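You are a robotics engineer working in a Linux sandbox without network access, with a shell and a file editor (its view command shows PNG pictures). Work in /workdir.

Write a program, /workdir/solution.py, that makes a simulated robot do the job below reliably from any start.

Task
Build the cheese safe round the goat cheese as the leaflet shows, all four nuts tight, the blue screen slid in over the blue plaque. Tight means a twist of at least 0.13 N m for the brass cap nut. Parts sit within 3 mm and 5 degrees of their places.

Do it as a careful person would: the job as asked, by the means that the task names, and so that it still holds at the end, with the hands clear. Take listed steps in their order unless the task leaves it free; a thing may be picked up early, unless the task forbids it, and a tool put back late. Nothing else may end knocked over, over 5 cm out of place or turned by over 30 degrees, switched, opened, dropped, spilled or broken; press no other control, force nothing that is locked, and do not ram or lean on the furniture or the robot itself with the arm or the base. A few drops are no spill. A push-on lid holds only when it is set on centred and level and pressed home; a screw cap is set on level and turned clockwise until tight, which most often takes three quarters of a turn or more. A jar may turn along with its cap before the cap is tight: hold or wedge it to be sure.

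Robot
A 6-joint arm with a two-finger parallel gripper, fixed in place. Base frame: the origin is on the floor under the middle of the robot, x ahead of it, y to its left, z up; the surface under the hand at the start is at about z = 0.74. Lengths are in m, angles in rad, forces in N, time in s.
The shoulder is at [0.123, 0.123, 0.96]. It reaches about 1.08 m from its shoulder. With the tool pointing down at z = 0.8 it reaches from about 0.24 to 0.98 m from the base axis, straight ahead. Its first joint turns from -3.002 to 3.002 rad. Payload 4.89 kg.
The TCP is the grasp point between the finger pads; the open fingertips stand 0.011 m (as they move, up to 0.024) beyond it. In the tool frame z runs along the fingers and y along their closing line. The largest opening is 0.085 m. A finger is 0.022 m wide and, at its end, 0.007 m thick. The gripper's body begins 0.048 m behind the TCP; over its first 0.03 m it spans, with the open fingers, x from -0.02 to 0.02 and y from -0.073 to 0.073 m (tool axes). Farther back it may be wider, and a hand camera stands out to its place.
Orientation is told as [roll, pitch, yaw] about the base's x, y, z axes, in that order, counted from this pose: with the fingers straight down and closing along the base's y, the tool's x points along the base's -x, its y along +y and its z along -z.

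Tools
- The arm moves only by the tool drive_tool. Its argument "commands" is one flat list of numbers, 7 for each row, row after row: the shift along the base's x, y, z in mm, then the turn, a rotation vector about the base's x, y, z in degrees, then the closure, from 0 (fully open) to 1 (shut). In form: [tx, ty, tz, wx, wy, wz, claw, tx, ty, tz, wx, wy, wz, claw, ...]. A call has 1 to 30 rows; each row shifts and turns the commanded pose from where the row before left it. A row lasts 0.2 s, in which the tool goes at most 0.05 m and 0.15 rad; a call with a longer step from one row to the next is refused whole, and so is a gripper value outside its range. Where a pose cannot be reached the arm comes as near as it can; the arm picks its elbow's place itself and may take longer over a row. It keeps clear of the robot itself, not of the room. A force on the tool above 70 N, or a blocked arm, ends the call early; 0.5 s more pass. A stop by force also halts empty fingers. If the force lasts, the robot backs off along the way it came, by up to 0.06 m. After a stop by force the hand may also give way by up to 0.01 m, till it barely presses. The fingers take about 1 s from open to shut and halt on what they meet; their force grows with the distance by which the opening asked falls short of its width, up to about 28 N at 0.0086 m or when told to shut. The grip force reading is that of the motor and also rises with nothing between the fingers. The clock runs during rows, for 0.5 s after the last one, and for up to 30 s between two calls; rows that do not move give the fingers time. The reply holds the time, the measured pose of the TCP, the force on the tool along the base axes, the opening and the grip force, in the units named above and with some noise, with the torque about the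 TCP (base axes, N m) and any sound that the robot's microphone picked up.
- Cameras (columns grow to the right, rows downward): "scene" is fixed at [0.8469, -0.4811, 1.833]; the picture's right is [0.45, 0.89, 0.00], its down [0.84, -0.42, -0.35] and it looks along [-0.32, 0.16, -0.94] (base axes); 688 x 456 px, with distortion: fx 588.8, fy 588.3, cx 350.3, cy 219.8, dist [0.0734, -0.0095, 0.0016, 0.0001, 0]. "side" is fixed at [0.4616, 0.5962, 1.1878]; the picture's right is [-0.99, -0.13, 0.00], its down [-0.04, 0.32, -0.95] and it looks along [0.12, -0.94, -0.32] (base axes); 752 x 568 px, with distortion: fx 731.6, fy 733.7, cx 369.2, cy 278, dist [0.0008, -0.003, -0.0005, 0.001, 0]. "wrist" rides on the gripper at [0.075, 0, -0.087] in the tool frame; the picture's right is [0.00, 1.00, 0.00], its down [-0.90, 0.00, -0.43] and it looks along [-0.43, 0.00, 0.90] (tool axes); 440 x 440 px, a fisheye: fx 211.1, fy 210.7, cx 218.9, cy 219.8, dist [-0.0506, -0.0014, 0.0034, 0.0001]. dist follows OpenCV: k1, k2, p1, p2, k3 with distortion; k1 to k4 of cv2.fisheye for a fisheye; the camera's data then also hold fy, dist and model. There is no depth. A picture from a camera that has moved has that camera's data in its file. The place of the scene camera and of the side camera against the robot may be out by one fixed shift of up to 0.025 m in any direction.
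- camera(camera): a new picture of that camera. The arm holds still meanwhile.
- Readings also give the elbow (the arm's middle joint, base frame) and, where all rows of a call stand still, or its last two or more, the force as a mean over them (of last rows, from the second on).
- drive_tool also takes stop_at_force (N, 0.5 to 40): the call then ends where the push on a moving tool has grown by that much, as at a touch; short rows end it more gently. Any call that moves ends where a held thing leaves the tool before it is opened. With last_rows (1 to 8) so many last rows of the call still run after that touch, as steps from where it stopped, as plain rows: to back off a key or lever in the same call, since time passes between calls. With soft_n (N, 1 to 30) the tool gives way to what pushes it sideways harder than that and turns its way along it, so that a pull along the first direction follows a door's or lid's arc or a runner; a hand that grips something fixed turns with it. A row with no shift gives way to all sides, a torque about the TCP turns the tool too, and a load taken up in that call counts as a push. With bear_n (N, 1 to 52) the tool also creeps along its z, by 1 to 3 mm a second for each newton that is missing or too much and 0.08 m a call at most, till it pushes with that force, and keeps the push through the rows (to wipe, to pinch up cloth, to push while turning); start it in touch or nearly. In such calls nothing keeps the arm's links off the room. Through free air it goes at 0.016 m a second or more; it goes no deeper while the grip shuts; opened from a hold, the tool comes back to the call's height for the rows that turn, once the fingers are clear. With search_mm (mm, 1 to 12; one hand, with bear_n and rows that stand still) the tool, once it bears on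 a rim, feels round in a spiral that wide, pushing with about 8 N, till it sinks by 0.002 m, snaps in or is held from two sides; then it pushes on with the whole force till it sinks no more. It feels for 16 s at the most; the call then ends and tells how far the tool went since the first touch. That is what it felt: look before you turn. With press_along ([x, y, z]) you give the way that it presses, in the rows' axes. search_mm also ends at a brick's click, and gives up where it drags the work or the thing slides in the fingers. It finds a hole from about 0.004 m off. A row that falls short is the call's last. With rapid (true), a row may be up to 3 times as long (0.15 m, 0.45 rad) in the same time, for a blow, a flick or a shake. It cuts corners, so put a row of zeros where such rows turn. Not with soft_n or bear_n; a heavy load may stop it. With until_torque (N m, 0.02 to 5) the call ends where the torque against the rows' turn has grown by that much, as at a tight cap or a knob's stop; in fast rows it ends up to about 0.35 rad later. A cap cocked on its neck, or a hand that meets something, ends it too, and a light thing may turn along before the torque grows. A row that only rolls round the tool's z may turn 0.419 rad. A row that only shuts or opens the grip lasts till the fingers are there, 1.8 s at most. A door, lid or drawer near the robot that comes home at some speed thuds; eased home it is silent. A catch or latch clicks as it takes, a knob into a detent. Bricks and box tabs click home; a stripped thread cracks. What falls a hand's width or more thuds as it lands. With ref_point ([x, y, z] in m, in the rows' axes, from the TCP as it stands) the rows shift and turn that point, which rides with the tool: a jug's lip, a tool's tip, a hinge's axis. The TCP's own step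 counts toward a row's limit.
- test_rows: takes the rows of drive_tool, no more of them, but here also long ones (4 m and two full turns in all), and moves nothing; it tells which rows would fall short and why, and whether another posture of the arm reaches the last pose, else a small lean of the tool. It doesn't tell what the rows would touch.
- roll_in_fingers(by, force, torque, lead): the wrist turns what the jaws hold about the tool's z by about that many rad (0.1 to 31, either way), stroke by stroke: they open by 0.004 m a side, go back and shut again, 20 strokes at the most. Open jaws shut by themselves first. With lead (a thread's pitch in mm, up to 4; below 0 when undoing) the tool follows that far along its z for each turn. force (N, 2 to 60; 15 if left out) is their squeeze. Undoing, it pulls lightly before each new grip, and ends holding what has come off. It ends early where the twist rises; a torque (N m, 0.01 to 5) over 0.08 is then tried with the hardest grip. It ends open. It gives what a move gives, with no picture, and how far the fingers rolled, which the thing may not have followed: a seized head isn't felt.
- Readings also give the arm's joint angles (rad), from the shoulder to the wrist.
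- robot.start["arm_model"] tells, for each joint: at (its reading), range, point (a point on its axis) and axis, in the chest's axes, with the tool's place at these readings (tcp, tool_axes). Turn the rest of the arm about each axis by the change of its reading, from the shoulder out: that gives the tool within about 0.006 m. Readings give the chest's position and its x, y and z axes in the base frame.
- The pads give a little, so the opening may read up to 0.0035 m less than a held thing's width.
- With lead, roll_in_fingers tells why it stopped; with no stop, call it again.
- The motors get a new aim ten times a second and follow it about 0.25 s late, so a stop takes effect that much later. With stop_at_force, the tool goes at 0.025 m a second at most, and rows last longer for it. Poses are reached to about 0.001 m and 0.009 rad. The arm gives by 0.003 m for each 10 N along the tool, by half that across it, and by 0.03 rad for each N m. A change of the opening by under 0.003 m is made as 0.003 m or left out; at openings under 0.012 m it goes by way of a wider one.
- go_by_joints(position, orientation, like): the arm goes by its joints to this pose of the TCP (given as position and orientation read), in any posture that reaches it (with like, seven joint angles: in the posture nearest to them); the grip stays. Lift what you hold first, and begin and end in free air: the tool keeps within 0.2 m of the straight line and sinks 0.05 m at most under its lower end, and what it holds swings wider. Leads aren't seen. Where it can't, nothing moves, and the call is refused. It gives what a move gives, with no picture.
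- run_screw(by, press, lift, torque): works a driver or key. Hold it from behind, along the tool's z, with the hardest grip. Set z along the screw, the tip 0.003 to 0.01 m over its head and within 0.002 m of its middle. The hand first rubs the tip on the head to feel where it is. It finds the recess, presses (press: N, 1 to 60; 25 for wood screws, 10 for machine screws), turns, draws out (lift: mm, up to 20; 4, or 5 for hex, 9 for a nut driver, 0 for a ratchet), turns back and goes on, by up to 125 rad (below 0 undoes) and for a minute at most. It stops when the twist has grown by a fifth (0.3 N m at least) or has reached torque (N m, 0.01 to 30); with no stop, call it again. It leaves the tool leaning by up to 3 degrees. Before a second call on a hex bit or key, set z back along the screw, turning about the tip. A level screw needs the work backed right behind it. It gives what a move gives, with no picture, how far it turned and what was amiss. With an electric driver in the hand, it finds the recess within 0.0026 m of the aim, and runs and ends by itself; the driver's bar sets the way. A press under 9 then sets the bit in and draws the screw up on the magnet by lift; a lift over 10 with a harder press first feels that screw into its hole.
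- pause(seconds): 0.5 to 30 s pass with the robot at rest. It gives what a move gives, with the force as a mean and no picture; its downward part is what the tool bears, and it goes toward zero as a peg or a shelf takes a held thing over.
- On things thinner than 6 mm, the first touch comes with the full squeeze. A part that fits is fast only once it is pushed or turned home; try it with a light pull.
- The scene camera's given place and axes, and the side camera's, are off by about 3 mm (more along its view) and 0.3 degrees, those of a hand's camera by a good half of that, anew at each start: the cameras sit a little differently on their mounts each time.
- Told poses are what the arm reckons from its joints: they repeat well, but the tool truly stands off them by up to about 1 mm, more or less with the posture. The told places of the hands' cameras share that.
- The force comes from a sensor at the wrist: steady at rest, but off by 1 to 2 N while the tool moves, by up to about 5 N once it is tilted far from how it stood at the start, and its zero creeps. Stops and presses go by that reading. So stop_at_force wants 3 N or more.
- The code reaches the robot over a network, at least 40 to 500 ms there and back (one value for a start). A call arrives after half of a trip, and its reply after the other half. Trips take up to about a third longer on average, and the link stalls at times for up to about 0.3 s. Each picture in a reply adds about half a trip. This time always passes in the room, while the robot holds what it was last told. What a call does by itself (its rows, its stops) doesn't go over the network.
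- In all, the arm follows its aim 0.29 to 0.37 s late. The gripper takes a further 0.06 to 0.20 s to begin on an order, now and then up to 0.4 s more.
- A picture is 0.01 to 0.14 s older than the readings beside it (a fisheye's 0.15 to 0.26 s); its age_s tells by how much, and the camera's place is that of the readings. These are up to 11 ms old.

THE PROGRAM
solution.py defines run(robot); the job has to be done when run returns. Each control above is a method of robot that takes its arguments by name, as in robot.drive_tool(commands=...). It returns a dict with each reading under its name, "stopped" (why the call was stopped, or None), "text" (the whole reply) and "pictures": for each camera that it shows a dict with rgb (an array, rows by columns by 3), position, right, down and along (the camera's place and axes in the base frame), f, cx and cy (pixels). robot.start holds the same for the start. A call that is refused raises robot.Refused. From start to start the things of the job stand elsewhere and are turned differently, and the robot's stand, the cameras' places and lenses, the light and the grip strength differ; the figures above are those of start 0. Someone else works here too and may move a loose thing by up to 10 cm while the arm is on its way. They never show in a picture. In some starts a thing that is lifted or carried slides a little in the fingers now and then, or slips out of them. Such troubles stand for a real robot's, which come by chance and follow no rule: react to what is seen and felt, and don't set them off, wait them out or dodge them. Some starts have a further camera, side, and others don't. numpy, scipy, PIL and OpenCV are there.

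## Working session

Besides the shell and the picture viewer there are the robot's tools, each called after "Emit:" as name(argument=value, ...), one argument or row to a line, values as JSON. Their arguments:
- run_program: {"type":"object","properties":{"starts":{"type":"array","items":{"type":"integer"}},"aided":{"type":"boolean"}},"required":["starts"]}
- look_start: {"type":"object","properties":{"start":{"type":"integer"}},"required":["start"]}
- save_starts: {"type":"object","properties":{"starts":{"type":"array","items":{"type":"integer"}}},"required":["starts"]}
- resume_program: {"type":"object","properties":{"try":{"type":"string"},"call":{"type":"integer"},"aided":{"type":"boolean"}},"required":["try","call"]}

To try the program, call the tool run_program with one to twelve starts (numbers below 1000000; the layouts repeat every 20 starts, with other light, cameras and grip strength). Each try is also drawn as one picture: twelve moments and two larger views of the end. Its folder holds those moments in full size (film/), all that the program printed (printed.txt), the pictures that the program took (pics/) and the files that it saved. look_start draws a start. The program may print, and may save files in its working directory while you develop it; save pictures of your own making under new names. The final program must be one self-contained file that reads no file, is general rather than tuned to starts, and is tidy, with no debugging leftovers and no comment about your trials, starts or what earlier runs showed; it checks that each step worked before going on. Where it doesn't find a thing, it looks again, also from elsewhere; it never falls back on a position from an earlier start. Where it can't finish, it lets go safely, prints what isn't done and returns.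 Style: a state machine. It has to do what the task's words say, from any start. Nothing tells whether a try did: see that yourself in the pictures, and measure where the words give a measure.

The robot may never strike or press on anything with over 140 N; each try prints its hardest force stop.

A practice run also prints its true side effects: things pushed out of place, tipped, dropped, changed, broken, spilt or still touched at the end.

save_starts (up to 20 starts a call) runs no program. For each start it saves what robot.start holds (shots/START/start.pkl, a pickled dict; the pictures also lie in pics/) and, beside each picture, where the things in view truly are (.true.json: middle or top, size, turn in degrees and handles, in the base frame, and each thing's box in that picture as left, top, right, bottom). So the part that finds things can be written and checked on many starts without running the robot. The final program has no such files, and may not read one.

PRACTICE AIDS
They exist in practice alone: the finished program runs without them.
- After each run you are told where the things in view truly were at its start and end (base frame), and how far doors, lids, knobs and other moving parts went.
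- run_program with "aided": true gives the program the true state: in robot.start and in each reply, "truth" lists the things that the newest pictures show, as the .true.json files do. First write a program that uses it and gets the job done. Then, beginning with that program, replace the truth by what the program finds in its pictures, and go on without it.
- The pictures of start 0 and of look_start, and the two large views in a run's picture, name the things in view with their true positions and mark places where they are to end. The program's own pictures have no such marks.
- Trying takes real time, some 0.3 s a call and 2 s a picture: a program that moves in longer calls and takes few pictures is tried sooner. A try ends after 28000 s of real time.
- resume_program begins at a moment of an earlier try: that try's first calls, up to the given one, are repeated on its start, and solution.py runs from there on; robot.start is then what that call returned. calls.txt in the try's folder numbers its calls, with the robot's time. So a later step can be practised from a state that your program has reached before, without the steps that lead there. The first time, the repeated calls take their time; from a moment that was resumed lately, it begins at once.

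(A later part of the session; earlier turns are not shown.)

View /workdir/v/scene0.png

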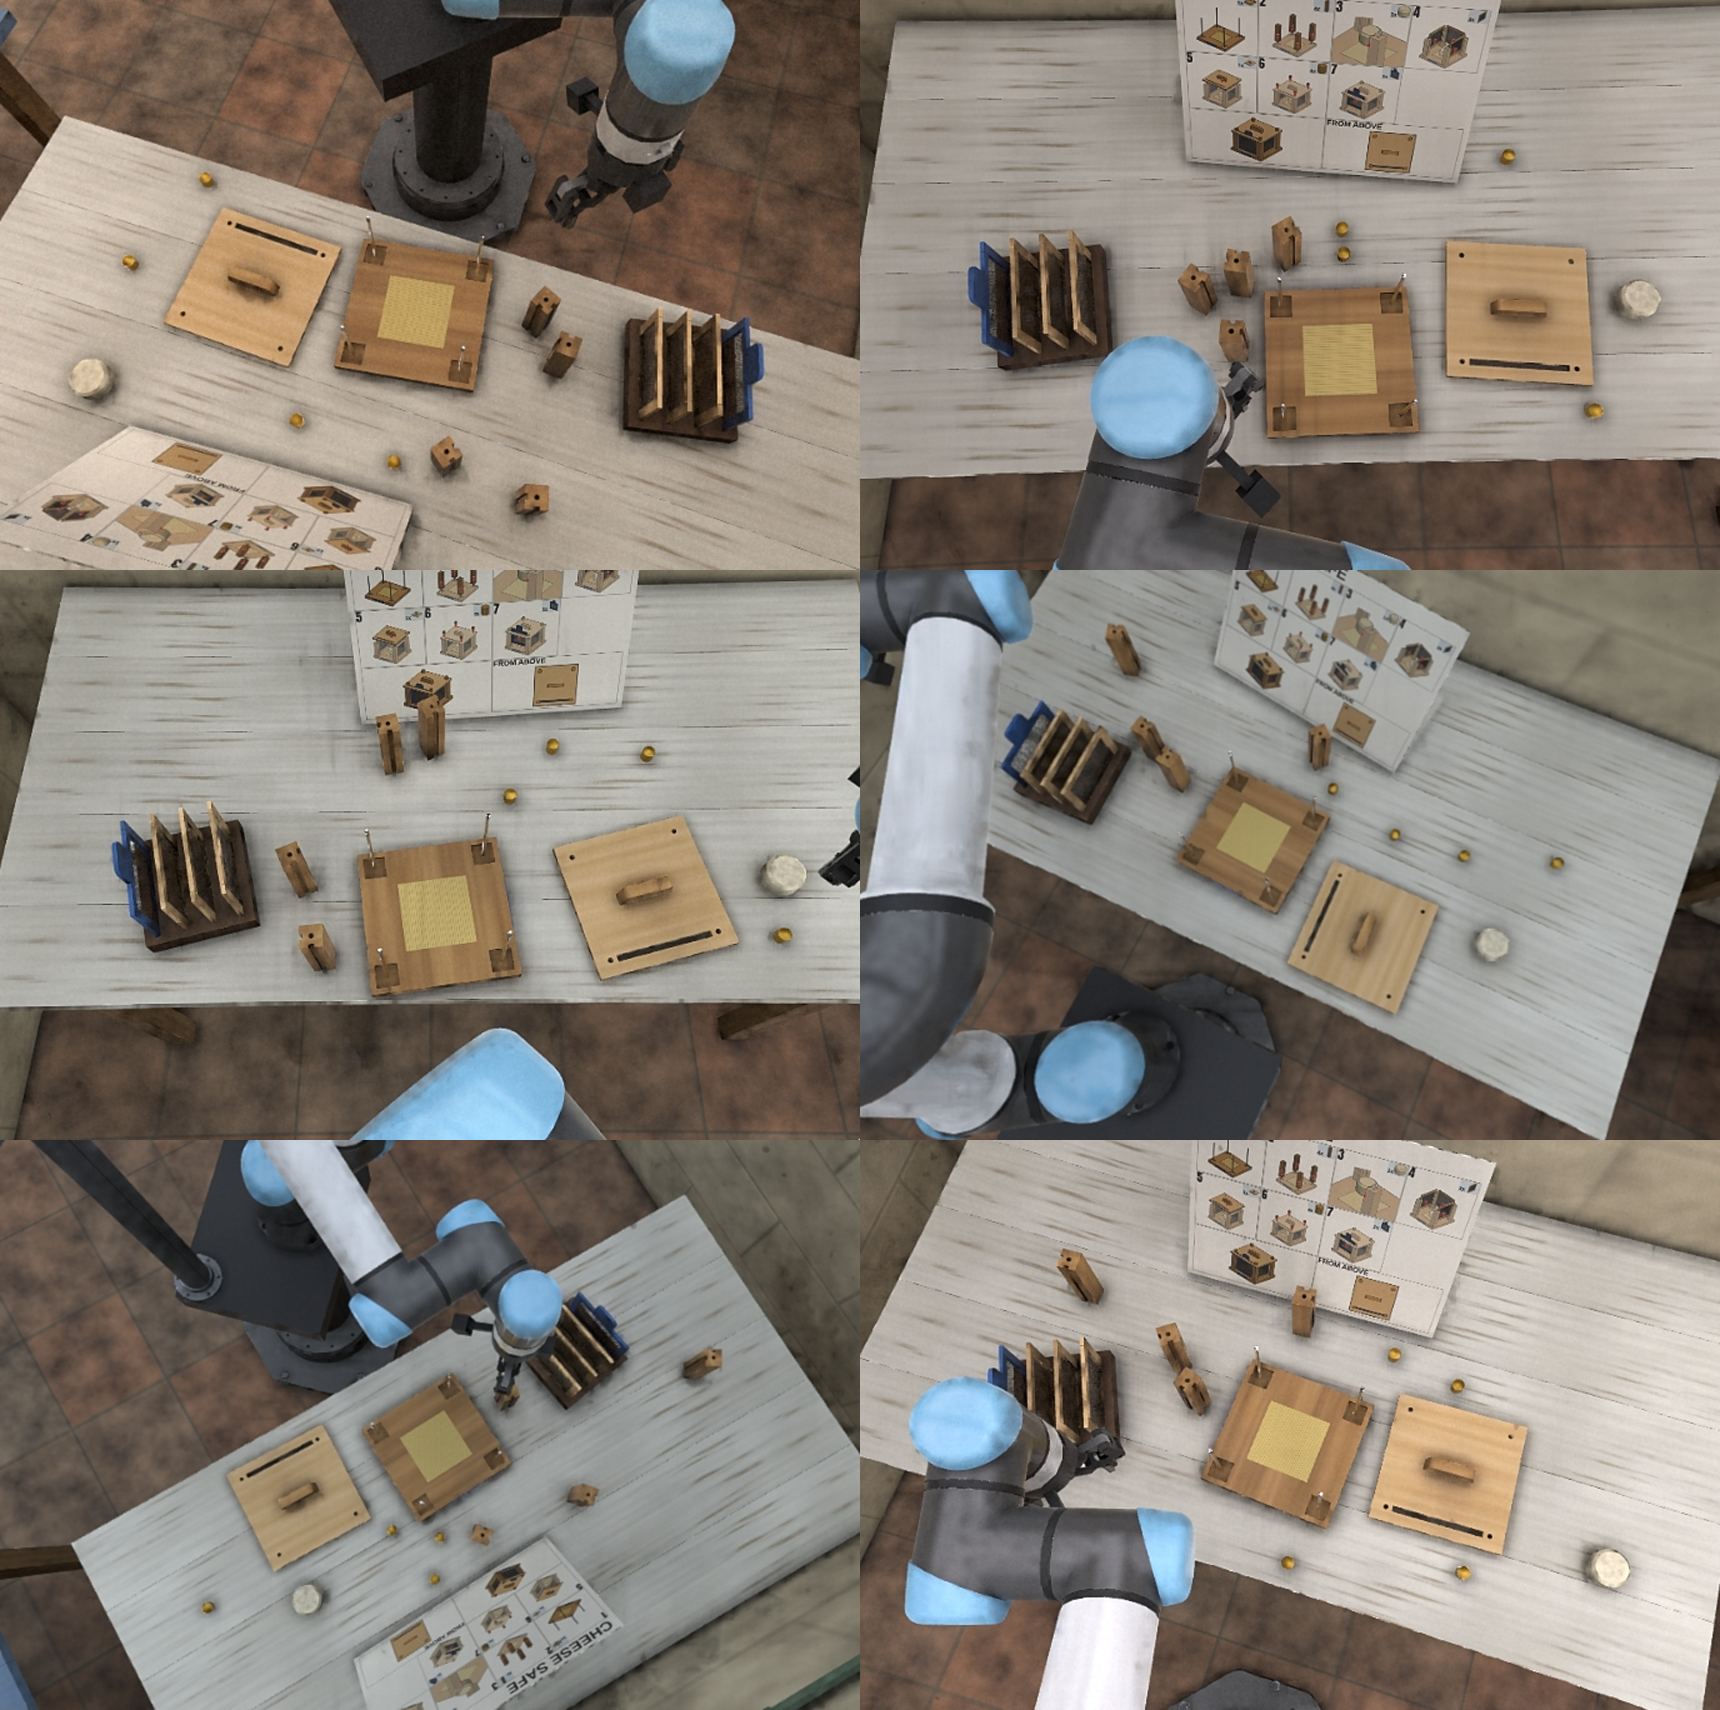

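View /workdir/v/scene6.png

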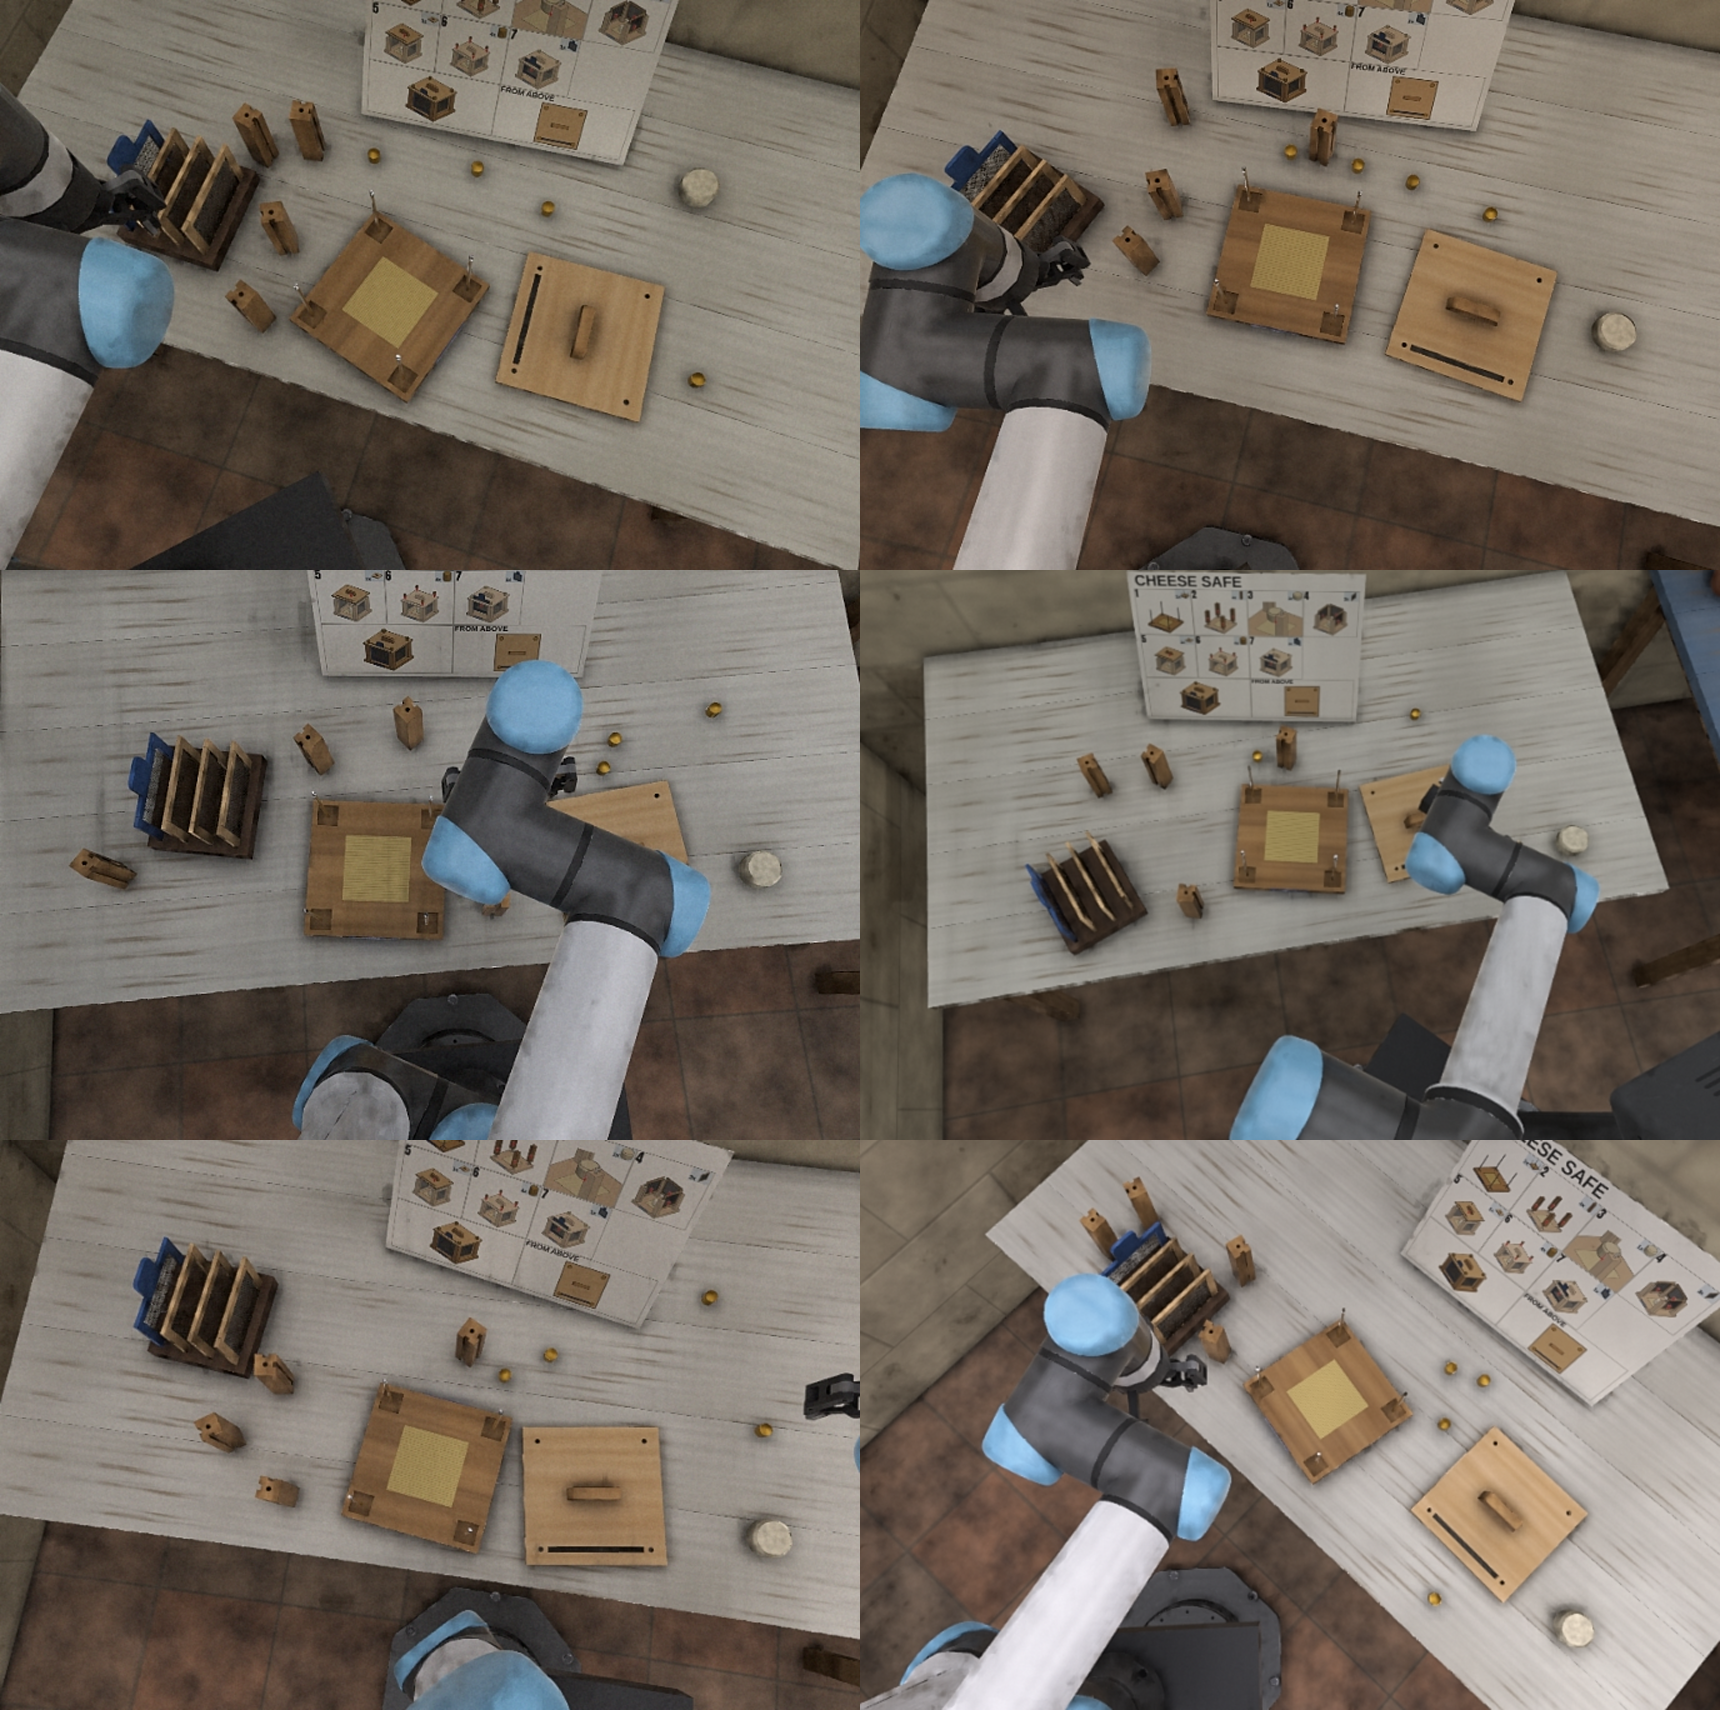

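View /workdir/v/scene12.png

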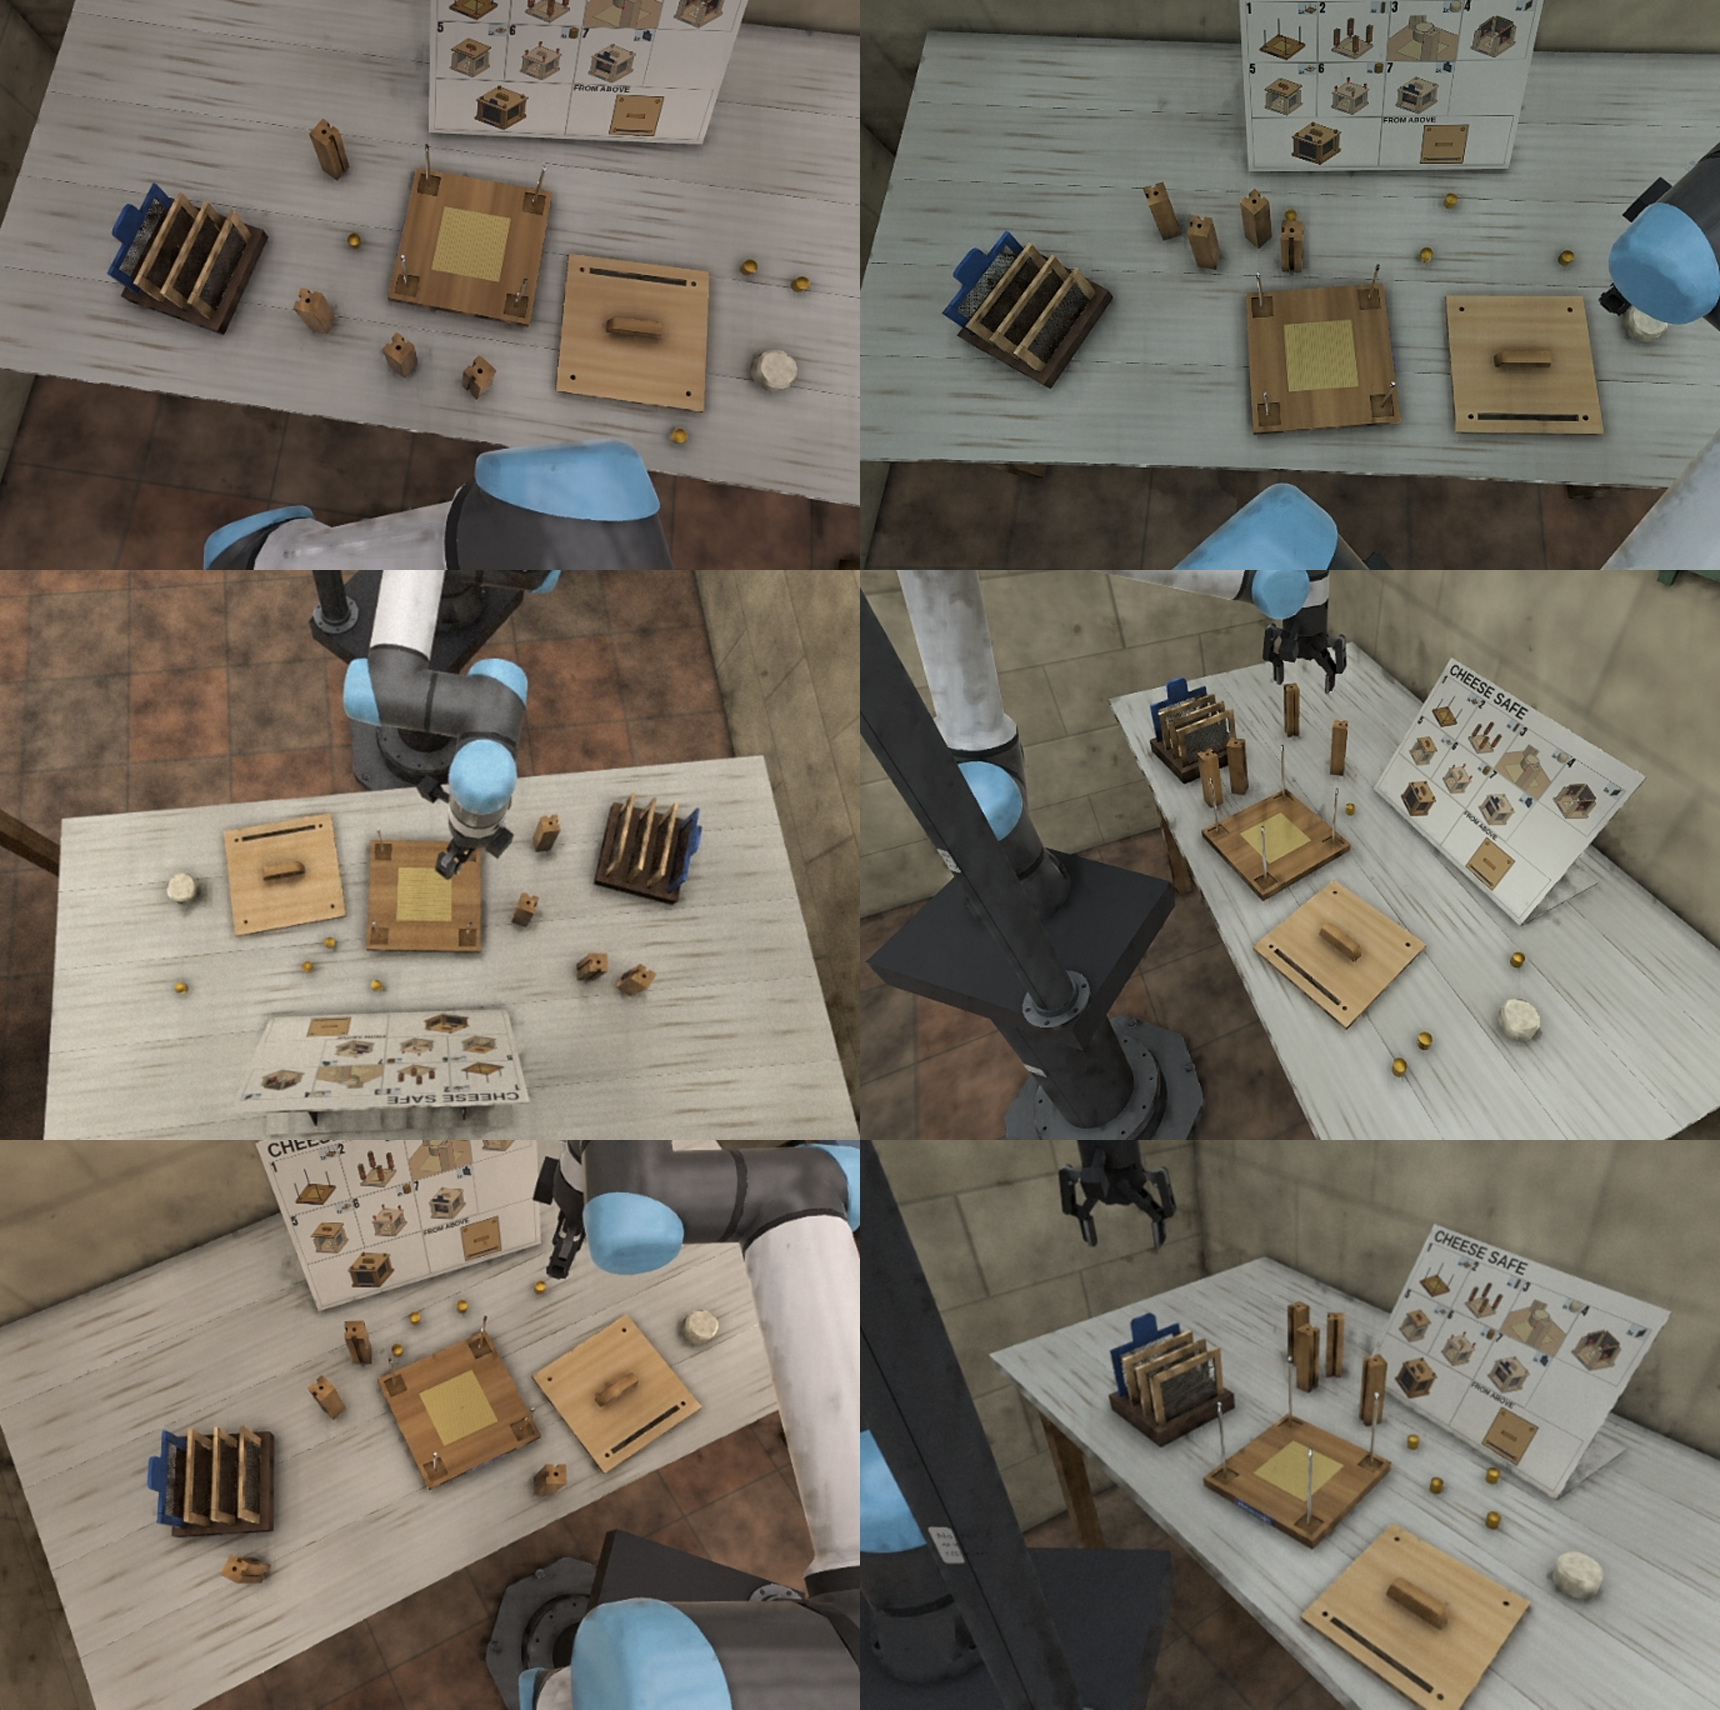

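```bash
cd /workdir; cat > truth.py <<'E'
import json,pickle,numpy as np
def truth(i):
    out=[]
    for c in ('scene','side','wrist'):
        for x in json.load(open(f'/workdir/shots/{i}/pics/000_{c}.true.json'))['things']:
            if not any(x['name']==y['name'] and np.linalg.norm(np.subtract(x['centre'],y['centre']))<0.003 for y in out): out.append(x)
    return out
if __name__=='__main__':
  for i in range(20):
    t=truth(i)
    b=[x for x in t if x['name']=='cheese safe base'][0]
    print(i,len(t),'base',b['centre'][:2],b['yaw'],'brg %.0f'%np.degrees(np.arctan2(b['centre'][1],b['centre'][0])),end=' | ')
    for x in t:
        if x['name'] in('screen holder','slotted roof board','dry goat cheese'): print(x['name'][:4],x['centre'][:2],x['yaw'],end=' ')
    P=np.array([x['centre'][:2] for x in t if 'post' in x['name']])
    N=np.array([x['centre'][:2] for x in t if 'nut' in x['name']])
    from scipy.spatial.distance import pdist,cdist
    print('| pp %.3f nn %.3f pn %.3f rmax %.2f rmin %.2f'%(pdist(P).min(),pdist(N).min(),cdist(P,N).min(),max(np.hypot(*x['centre'][:2]) for x in t),min(np.hypot(*x['centre'][:2]) for x in t)), set(x['name'] for x in t)-{'cheese safe base','screen holder','slotted roof board','dry goat cheese','grooved post','brass cap nut','fly screen','blue sliding screen'})
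E
python3 truth.py
```

```text
0 16 base [0.534, -0.334] -126.0 brg -32 | slot [0.38, -0.537] -136.0 dry  [0.417, -0.797] 143.0 scre [0.796, -0.037] -123.0 | pp 0.068 nn 0.152 pn 0.072 rmax 0.91 rmin 0.57 set()
1 16 base [0.349, -0.443] 46.0 brg -52 | slot [0.212, -0.676] -140.0 dry  [0.101, -0.803] 118.0 scre [0.699, -0.217] -128.0 | pp 0.061 nn 0.040 pn 0.085 rmax 0.94 rmin 0.56 set()
2 15 base [0.448, -0.315] -38.0 brg -35 | slot [0.258, -0.547] -120.0 dry  [0.134, -0.705] 38.0 | pp 0.067 nn 0.112 pn 0.149 rmax 0.83 rmin 0.54 set()
3 16 base [0.481, -0.004] -93.0 brg -0 | slot [0.406, -0.256] -179.0 dry  [0.482, -0.462] -138.0 scre [0.456, 0.358] -88.0 | pp 0.075 nn 0.130 pn 0.065 rmax 0.85 rmin 0.48 set()
4 16 base [0.428, -0.361] 47.0 brg -40 | slot [0.201, -0.518] -137.0 dry  [0.272, -0.695] -97.0 scre [0.631, -0.122] -126.0 | pp 0.197 nn 0.077 pn 0.075 rmax 0.87 rmin 0.56 set()
5 16 base [0.507, -0.387] 131.0 brg -37 | slot [0.351, -0.585] -134.0 dry  [0.122, -0.713] 175.0 scre [0.718, -0.106] -111.0 | pp 0.077 nn 0.112 pn 0.155 rmax 0.91 rmin 0.46 set()
6 16 base [0.337, -0.4] -62.0 brg -50 | slot [0.173, -0.625] 137.0 dry  [0.288, -0.896] 160.0 scre [0.609, -0.199] -136.0 | pp 0.076 nn 0.125 pn 0.095 rmax 0.94 rmin 0.46 set()
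7 16 base [0.492, -0.486] -133.0 brg -45 | slot [0.287, -0.676] -141.0 dry  [0.157, -0.831] 121.0 scre [0.758, -0.188] -156.0 | pp 0.093 nn 0.088 pn 0.049 rmax 0.92 rmin 0.68 set()
8 16 base [0.432, 0.106] -97.0 brg 14 | slot [0.424, -0.264] -84.0 dry  [0.383, -0.469] 46.0 | pp 0.148 nn 0.051 pn 0.146 rmax 0.84 rmin 0.37 {'leaflet'}
9 15 base [0.511, -0.375] -147.0 brg -36 | slot [0.326, -0.553] -130.0 dry  [0.079, -0.676] 75.0 | pp 0.117 nn 0.172 pn 0.059 rmax 0.91 rmin 0.60 set()
10 15 base [0.423, 0.179] 83.0 brg 23 | slot [0.417, -0.07] -82.0 dry  [0.39, -0.323] -139.0 | pp 0.113 nn 0.079 pn 0.066 rmax 0.85 rmin 0.42 set()
11 16 base [0.522, -0.341] -147.0 brg -33 | slot [0.324, -0.614] -138.0 dry  [0.14, -0.708] 107.0 scre [0.712, -0.068] -136.0 | pp 0.085 nn 0.060 pn 0.397 rmax 0.86 rmin 0.53 set()
12 15 base [0.412, -0.505] 133.0 brg -51 | slot [0.173, -0.616] 46.0 dry  [0.017, -0.732] 20.0 | pp 0.109 nn 0.074 pn 0.125 rmax 0.86 rmin 0.46 set()
13 15 base [0.403, -0.348] -38.0 brg -41 | slot [0.199, -0.557] -133.0 dry  [0.118, -0.73] 148.0 | pp 0.071 nn 0.103 pn 0.059 rmax 0.81 rmin 0.53 set()
14 16 base [0.411, -0.494] -142.0 brg -50 | slot [0.18, -0.628] -130.0 dry  [0.061, -0.766] -91.0 | pp 0.077 nn 0.058 pn 0.293 rmax 0.95 rmin 0.59 {'leaflet'}
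15 16 base [0.36, -0.332] 147.0 brg -43 | slot [0.166, -0.519] -115.0 dry  [0.123, -0.803] -1.0 scre [0.572, -0.064] -124.0 | pp 0.065 nn 0.056 pn 0.140 rmax 0.83 rmin 0.46 set()
16 16 base [0.457, -0.332] -136.0 brg -36 | slot [0.212, -0.448] -127.0 dry  [0.109, -0.602] 58.0 | pp 0.106 nn 0.067 pn 0.061 rmax 0.89 rmin 0.38 {'leaflet'}
17 16 base [0.365, -0.371] -126.0 brg -45 | slot [0.125, -0.525] -128.0 dry  [0.18, -0.735] 9.0 scre [0.539, -0.143] -133.0 | pp 0.069 nn 0.093 pn 0.095 rmax 0.79 rmin 0.52 set()
18 15 base [0.398, -0.386] -136.0 brg -44 | slot [0.202, -0.54] -135.0 dry  [0.378, -0.673] -63.0 | pp 0.078 nn 0.085 pn 0.056 rmax 0.80 rmin 0.41 set()
19 16 base [0.525, -0.395] -27.0 brg -37 | slot [0.267, -0.499] 135.0 dry  [0.182, -0.647] 148.0 scre [0.808, -0.153] -116.0 | pp 0.059 nn 0.061 pn 0.304 rmax 0.84 rmin 0.48 set()
```

```bash
cd /workdir; cat > lib0.py <<'E'
import numpy as np, pickle, os, time
from scipy.spatial.transform import Rotation as Rot
R0=np.diag([-1.,1.,-1.])
def Rz(a): return Rot.from_euler('z',a).as_matrix()
class A:
    def __init__(s,robot):
        s.r=robot; s.last=robot.start; s.claw=0; s.shots=[]
    def pose(s):
        return np.array(s.last['position']), Rot.from_euler('xyz',s.last['orientation']).as_matrix()@R0
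    def go(s,p,R=None,claw=None,step=45,hold=0,**kw):
        p0,Ra=s.pose()
        if R is None: R=Ra
        if claw is not None: s.claw=claw
        d=(np.array(p)-p0)*1000; w=Rot.from_matrix(R@Ra.T).as_rotvec()
        if abs(w[2])>1.5:
            j=s.last['joint angles']; j1=j[0]+np.arctan2(p[1],p[0])-np.arctan2(p0[1],p0[0])
            if abs(j[6]+(j1-j[0])-w[2])>3.0: w=w*(1-2*np.pi/np.linalg.norm(w))
        n=int(max(1,np.ceil(np.linalg.norm(d)/step),np.ceil(np.linalg.norm(w)/0.14)))
        rows=[list(d/n)+list(np.degrees(w)/n)+[s.claw]]*n+[[0]*6+[s.claw]]*hold
        for i in range(0,len(rows),30):
            s.last=s.r.drive_tool(commands=[float(x) for r in rows[i:i+30] for x in r],**kw)
            if s.last['stopped']: print('STOP',s.last['stopped']); break
        return s.last
    def pic(s,name,cam='wrist'):
        r=s.r.camera(camera=cam)
        p=dict(r['pictures'][cam]); p['name']=name; p['read']={k:v for k,v in r.items() if k not in('pictures',)}
        s.shots.append(p); return p
    def save(s): pickle.dump(s.shots,open('shots.pkl','wb'))
E
cat lib0.py > solution.py; cat >> solution.py <<'E'
def run(robot):
    print(os.getcwd(), os.listdir('.'))
    a=A(robot)
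    T=robot.start['truth']; print(type(T), T[0] if isinstance(T,list) else T.keys())
    if isinstance(T,dict): T=T['things']
    get=lambda n:[x for x in T if x['name']==n]
    b=get('cheese safe base')[0]
    t0=time.time()
    r=a.go([b['centre'][0],b['centre'][1],1.05]); print(time.time()-t0, r['text'], r['pictures'].keys(), r.keys())
    for k in range(3):
        t0=time.time(); r=robot.pause(seconds=0.5); print(time.time()-t0,r['text'])
    t0=time.time(); r=robot.camera(camera='wrist'); print(time.time()-t0,r['text'],r.keys())
    def look(name,c,z,yaw,off=0.0):
        R=Rz(np.radians(yaw))@R0
        p=np.array([c[0],c[1],z])+R[:,0]*off
        p0,_=a.pose()
        if np.linalg.norm(p[:2]-p0[:2])>0.08 or True:
            a.go([p0[0],p0[1],max(p0[2],0.96)]); a.go([p[0],p[1],max(z,0.96)],R)
        a.go(p,R,hold=2); q=a.pic(name); print(name,np.round(p,4),a.last['position'],a.last['orientation'],a.last['joint angles'])
    for k,y in enumerate([-126,-36,54,124]):
        look('base%d'%k,b['centre'],0.93,y)
    for k,y in enumerate([-126,-36,54]):
        look('baseo%d'%k,b['centre'],0.93,y,0.1)
    p=get('grooved post')[0]
    for k,y in enumerate([-82,8,98]):
        look('post%d'%k,p['centre'],0.895,y,-0.02)
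    p=get('screen holder')[0]
    for k,y in enumerate([-123,-33,57]):
        look('hold%d'%k,p['centre'],0.93,y)
    p=get('slotted roof board')[0]
    for k,y in enumerate([-136,-46,44]):
        look('roof%d'%k,p['centre'],0.85,y)
    p=get('dry goat cheese')[0]
    for k,y in enumerate([-136,-46]):
        look('cheese%d'%k,p['centre'],0.80,y)
    p=get('brass cap nut')[0]
    for k,y in enumerate([-136,-46]):
        look('nut%d'%k,p['centre'],0.785,y)
    a.go(np.array(a.last['position'])+[0,0,0.2])
    a.save()
E
```

```text
(no output)
```

Emit:
run_program(
  starts=[0],
  aided=true,
)

```text
start 0: the program ran to its end; ended at 157 s after 87 calls; force stops 0; side effects: none; picture: runs/002_start0/film.png
truly, at the start (base frame, m): cheese safe base middle [0.534, -0.334, 0.817], turned -126.0 degrees; grooved post middle [0.751, -0.394, 0.802], turned 8.0 degrees; grooved post middle [0.63, -0.18, 0.802], turned -70.0 degrees; grooved post middle [0.849, -0.318, 0.802], turned -121.0 degrees; grooved post middle [0.698, -0.185, 0.802], turned 131.0 degrees; fly screen middle [0.765, -0.085, 0.805], turned -33.0 degrees; fly screen middle [0.785, -0.053, 0.805], turned -33.0 degrees; fly screen middle [0.806, -0.021, 0.805], turned -33.0 degrees; blue sliding screen middle [0.827, 0.011, 0.824], turned -33.0 degrees; slotted roof board middle [0.38, -0.537, 0.758], turned -136.0 degrees; dry goat cheese middle [0.417, -0.797, 0.756], turned 143.0 degrees; brass cap nut middle [0.264, -0.693, 0.751], turned -140.0 degrees; brass cap nut middle [0.719, -0.459, 0.751], turned 135.0 degrees; brass cap nut middle [0.179, -0.54, 0.751], turned 160.0 degrees; brass cap nut middle [0.604, -0.558, 0.751], turned -9.0 degrees; screen holder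 middle [0.796, -0.037, 0.756], turned -123.0 degrees
truly, at the end (base frame, m): cheese safe base middle [0.534, -0.334, 0.817], turned -126.0 degrees; grooved post middle [0.751, -0.394, 0.802], turned 8.0 degrees; grooved post middle [0.63, -0.18, 0.802], turned -70.0 degrees; grooved post middle [0.849, -0.318, 0.802], turned -121.0 degrees; grooved post middle [0.698, -0.185, 0.802], turned 131.0 degrees; fly screen middle [0.765, -0.085, 0.805], turned -33.0 degrees; fly screen middle [0.785, -0.053, 0.805], turned -33.0 degrees; fly screen middle [0.806, -0.021, 0.805], turned -33.0 degrees; blue sliding screen middle [0.827, 0.011, 0.824], turned -33.0 degrees; slotted roof board middle [0.38, -0.537, 0.758], turned -136.0 degrees; dry goat cheese middle [0.417, -0.797, 0.756], turned 143.0 degrees; brass cap nut middle [0.264, -0.693, 0.751], turned -140.0 degrees; brass cap nut middle [0.719, -0.459, 0.751], turned 135.0 degrees; brass cap nut middle [0.179, -0.54, 0.751], turned 160.0 degrees; brass cap nut middle [0.604, -0.558, 0.751], turned -9.0 degrees
9306] [0.002, -0.002, -2.199] [-0.848, 0.293, 0.0, 1.796, 2.093, 1.573, 1.351]
base1 [ 0.534 -0.334  0.93 ] [0.5345, -0.3345, 0.9301] [0.005, 0.002, -0.623] [-0.848, 0.297, 0.0, 1.792, 2.086, 1.567, -0.225]
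base2 [ 0.534 -0.334  0.93 ] [0.5345, -0.3344, 0.9305] [-0.002, 0.005, 0.944] [-0.845, 0.297, 0.0, 1.794, 2.093, 1.576, -1.789]
base3 [ 0.534 -0.334  0.93 ] [0.5341, -0.3346, 0.9298] [0.0, 0.002, 2.164] [-0.848, 0.297, 0.0, 1.794, 2.091, 1.571, -3.012]
baseo0 [ 0.5928 -0.2531  0.93  ] [0.593, -0.2527, 0.93] [0.002, 0.0, -2.199] [-0.672, 0.316, 0.0, 1.766, 2.084, 1.571, 1.527]
baseo1 [ 0.4531 -0.2752  0.93  ] [0.4532, -0.2753, 0.9295] [-0.002, 0.002, -0.623] [-0.894, 0.075, 0.0, 2.068, 2.142, 1.573, -0.269]
baseo2 [ 0.4752 -0.4149  0.93  ] [0.4744, -0.4143, 0.9299] [-0.002, 0.002, 0.941] [-1.016, 0.309, 0.0, 1.778, 2.089, 1.571, -1.957]
post0 [ 0.7538 -0.4138  0.895 ] [0.7533, -0.4137, 0.8949] [0.006, -0.007, -1.428] [-0.705, 0.843, 0.0, 1.004, 1.854, 1.571, 0.723]
post1 [ 0.7708 -0.3912  0.895 ] [0.7708, -0.3912, 0.8944] [0.0, 0.005, 0.138] [-0.668, 0.86, 0.0, 0.969, 1.826, 1.574, -0.805]
post2 [ 0.7482 -0.3742  0.895 ] [0.7486, -0.3742, 0.8946] [-0.003, 0.004, 1.712] [-0.67, 0.782, 0.0, 1.115, 1.902, 1.571, -2.382]
hold0 [ 0.796 -0.037  0.93 ] [0.7955, -0.0379, 0.9302] [0.002, 0.0, -2.148] [-0.234, 0.639, 0.0, 1.267, 1.909, 1.573, 1.915]
hold1 [ 0.796 -0.037  0.93 ] [0.7962, -0.037, 0.9298] [-0.007, -0.003, -0.576] [-0.23, 0.642, 0.0, 1.264, 1.906, 1.578, 0.344]
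hold2 [ 0.796 -0.037  0.93 ] [0.796, -0.0372, 0.93] [0.0, 0.0, 0.991] [-0.234, 0.642, 0.0, 1.264, 1.904, 1.571, -1.225]
roof0 [ 0.38  -0.537  0.85 ] [0.3799, -0.5364, 0.8498] [-0.002, -0.005, -2.379] [-1.246, 0.494, 0.0, 1.742, 2.238, 1.576, 1.133]
roof1 [ 0.38  -0.537  0.85 ] [0.3794, -0.5372, 0.8498] [0.0, -0.002, -0.803] [-1.251, 0.496, 0.0, 1.742, 2.238, 1.569, -0.449]
roof2 [ 0.38  -0.537  0.85 ] [0.3797, -0.5374, 0.8495] [-0.003, 0.003, 0.766] [-1.25, 0.496, 0.0, 1.742, 2.243, 1.573, -2.016]
cheese0 [ 0.417 -0.797  0.8  ] [0.4172, -0.7977, 0.8002] [0.002, -0.007, -2.377] [-1.302, 1.129, 0.0, 0.7, 1.833, 1.576, 1.075]
cheese1 [ 0.417 -0.797  0.8  ] [0.4169, -0.7965, 0.8] [0.002, 0.002, -0.803] [-1.304, 1.127, 0.0, 0.702, 1.827, 1.571, -0.501]
nut0 [ 0.264 -0.693  0.785] [0.264, -0.6931, 0.7848] [-0.003, -0.004, -2.372] [-1.47, 0.777, 0.0, 1.442, 2.217, 1.574, 0.902]
nut1 [ 0.264 -0.693  0.785] [0.2643, -0.6928, 0.7847] [0.004, 0.0, -0.805] [-1.471, 0.775, 0.0, 1.442, 2.215, 1.569, -0.667]
```

```bash
cd /workdir; ls runs/002_start0 runs/002_start0/pics | head -30; head -c 4500 runs/002_start0/printed.txt; head -8 runs/002_start0/calls.txt | cut -c1-250
```

```text
runs/002_start0:
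calls.txt
film
film.png
pics
printed.txt
shots.pkl
solution.py

runs/002_start0/pics:
000_scene.json
000_scene.png
000_side.json
000_side.png
000_wrist.json
000_wrist.png
006_wrist.json
006_wrist.png
011_wrist.json
011_wrist.png
016_wrist.json
016_wrist.png
021_wrist.json
021_wrist.png
026_wrist.json
026_wrist.png
032_wrist.json
032_wrist.png
037_wrist.json
037_wrist.png
/workdir/runs/002_start0 ['.link', 'solution.py', 'printed.txt', 'pics']
<class 'list'> {'name': 'cheese safe base', 'centre': [0.534, -0.334, 0.817], 'size': [0.208, 0.208, 0.154], 'yaw': -126.0, 'tilt': 0, 'foot_top_z': [0.74, 0.894]}
1.0297937393188477 time: 2.0
position: [0.5341, -0.3345, 1.05]
orientation: [0.0, -0.002, 0.003]
force: [-0.3, -0.2, -0.2]
ft_torque: [0.02, -0.05, 0.02]
gripper_width: 0.0851
gripper_force: 0.1
joint angles: [-0.848, 0.194, 0.0, 1.597, 1.791, 1.571, -0.85]
elbow: [0.119, -0.0571, 1.3771]
joints allow a turn about the tool's z of: [3.84, -2.094]
chest position: [-0.0001, 0.0001, 0.96]
chest axes: [[1.0, -0.0001, 0.0], [0.0001, 1.0, 0.0], [0.0, 0.0, 1.0]] dict_keys([]) dict_keys(['stopped', 'text', 'time', 'position', 'orientation', 'force', 'ft_torque', 'gripper_width', 'gripper_force', 'joint angles', 'elbow', "joints allow a turn about the tool's z of", 'chest position', 'chest axes', 'truth', 'pictures'])
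0.6043338775634766 time: 3.2
position: [0.5341, -0.3345, 1.05]
orientation: [-0.002, 0.0, 0.003]
force: [-0.4, 0.1, 0.2]
mean force: [-0.5, 0.05, -0.02]
ft_torque: [-0.01, -0.07, 0.01]
gripper_width: 0.0851
gripper_force: 0.1
joint angles: [-0.846, 0.192, 0.0, 1.597, 1.791, 1.571, -0.85]
elbow: [0.1189, -0.0559, 1.377]
chest position: [-0.0001, 0.0001, 0.96]
chest axes: [[1.0, 0.0, 0.0], [0.0, 1.0, 0.0], [0.0, 0.0, 1.0]]
0.5816922187805176 time: 4.5
position: [0.5341, -0.3345, 1.05]
orientation: [-0.002, 0.0, 0.003]
force: [-0.6, 0.1, -0.1]
mean force: [-0.51, 0.03, -0.02]
ft_torque: [-0.01, -0.1, 0.01]
gripper_width: 0.0851
gripper_force: 0.1
joint angles: [-0.846, 0.194, 0.0, 1.597, 1.791, 1.571, -0.85]
elbow: [0.1189, -0.0559, 1.377]
chest position: [-0.0001, 0.0001, 0.96]
chest axes: [[1.0, 0.0, 0.0], [0.0, 1.0, 0.0], [0.0, 0.0, 1.0]]
0.5860586166381836 time: 5.7
position: [0.5341, -0.3345, 1.05]
orientation: [-0.002, 0.0, 0.003]
force: [-0.5, 0.0, 0.0]
mean force: [-0.49, -0.01, -0.04]
ft_torque: [0.0, -0.07, 0.01]
gripper_width: 0.0851
gripper_force: 0.1
joint angles: [-0.846, 0.194, 0.0, 1.597, 1.791, 1.571, -0.85]
elbow: [0.1189, -0.0559, 1.377]
chest position: [-0.0001, 0.0001, 0.96]
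chest axes: [[1.0, 0.0, 0.0], [0.0, 1.0, 0.0], [0.0, 0.0, 1.0]]
0.7488486766815186 taken dict_keys(['stopped', 'text', 'taken', 'truth', 'pictures'])
base0 [ 0.534 -0.334  0.93 ] [0.5335, -0.3342, 0.9306] [0.002, -0.002, -2.199] [-0.848, 0.293, 0.0, 1.796, 2.093, 1.573, 1.351]
base1 [ 0.534 -0.334  0.93 ] [0.5345, -0.3345, 0.9301] [0.005, 0.002, -0.623] [-0.848, 0.297, 0.0, 1.792, 2.086, 1.567, -0.225]
base2 [ 0.534 -0.334  0.93 ] [0.5345, -0.3344, 0.9305] [-0.002, 0.005, 0.944] [-0.845, 0.297, 0.0, 1.794, 2.093, 1.576, -1.789]
base3 [ 0.534 -0.334  0.93 ] [0.5341, -0.3346, 0.9298] [0.0, 0.002, 2.164] [-0.848, 0.297, 0.0, 1.794, 2.091, 1.571, -3.012]
baseo0 [ 0.5928 -0.2531  0.93  ] [0.593, -0.2527, 0.93] [0.002, 0.0, -2.199] [-0.672, 0.316, 0.0, 1.766, 2.084, 1.571, 1.527]
baseo1 [ 0.4531 -0.2752  0.93  ] [0.4532, -0.2753, 0.9295] [-0.002, 0.002, -0.623] [-0.894, 0.075, 0.0, 2.068, 2.142, 1.573, -0.269]
baseo2 [ 0.4752 -0.4149  0.93  ] [0.4744, -0.4143, 0.9299] [-0.002, 0.002, 0.941] [-1.016, 0.309, 0.0, 1.778, 2.089, 1.571, -1.957]
post0 [ 0.7538 -0.4138  0.895 ] [0.7533, -0.4137, 0.8949] [0.006, -0.007, -1.428] [-0.705, 0.843, 0.0, 1.004, 1.854, 1.571, 0.723]
post1 [ 0.7708 -0.3912  0.895 ] [0.7708, -0.3912, 0.8944] [0.0, 0.005, 0.138] [-0.668, 0.86, 0.0, 0.969, 1.826, 1.574, -0.805]
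post2 [ 0.7482 -0.3742  0.895 ] [0.7486, -0.3742, 0.8946] [-0.003, 0.004, 1.712] [-0.67, 0.782, 0.0, 1.115, 1.902, 1.571, -2.382]
hold0 [ 0.796 -0.037  0.93 ] [0.7955, -0.0379, 0.9302] [0.002, 0.0, -2.148] [-0.234, 0.639, 0.0, 1.267, 1.909, 1.573, 1.915]
hold1 [ 0.796 -0.037  0.93 ] [0.7962, -0.037, 0.9298] [-0.007, -0.003, -0.576] [-0.23, 0.642, 0.0, 1.264, 1.906, 1.578, 0.344]
hold2 [ 0.796 -0.037  0.93 ] [0.796, -0.0372, 0.93] [0.0, 0.0, 0.991] [-0.234, 0.642, 0.0, 1.264, 1.904, 1.571, -1.225]
roof0 [ 0.38  -0.537  0.85 ] [0.3799, -0.5364, 0.8498] [-0.002, -0.005, -2.379] [-1.246, 0.494, 0.0, 1.742, 2.238, 1.576, 1.133]
roof1 [ 0.38  -0.537  0.85 ] [0.3794, -0.5372, 0.8498] [0.0, -0.002, -0.803] [-1.251, 0.496, 0.0, 1.742, 2.238, 1.569, -0.449]
roof2 [ 0.38  -0.537  0.85 ] [0.3797, -0.5374, 0.8495] [-0.003, 0.003, 0.766] [-1.25, 0.496, 0.0, 1.742, 2.243, 1.573, -2.016]
cheese0 [ 0.417 -0.797  0.8  ] [0.4172, -0.7977, 0.8002] [0.002, -0.007, -2.377] [-1.302, 1.129, 0.0, 0.7, 1.833, 1.576, 1.075]
cheese1 [ 0.1 2.0 s drive_tool
2 3.2 s pause
3 4.5 s pause
4 5.7 s pause
5 5.9 s camera
6 7.2 s drive_tool
7 11.3 s drive_tool
8 12.8 s drive_tool
```

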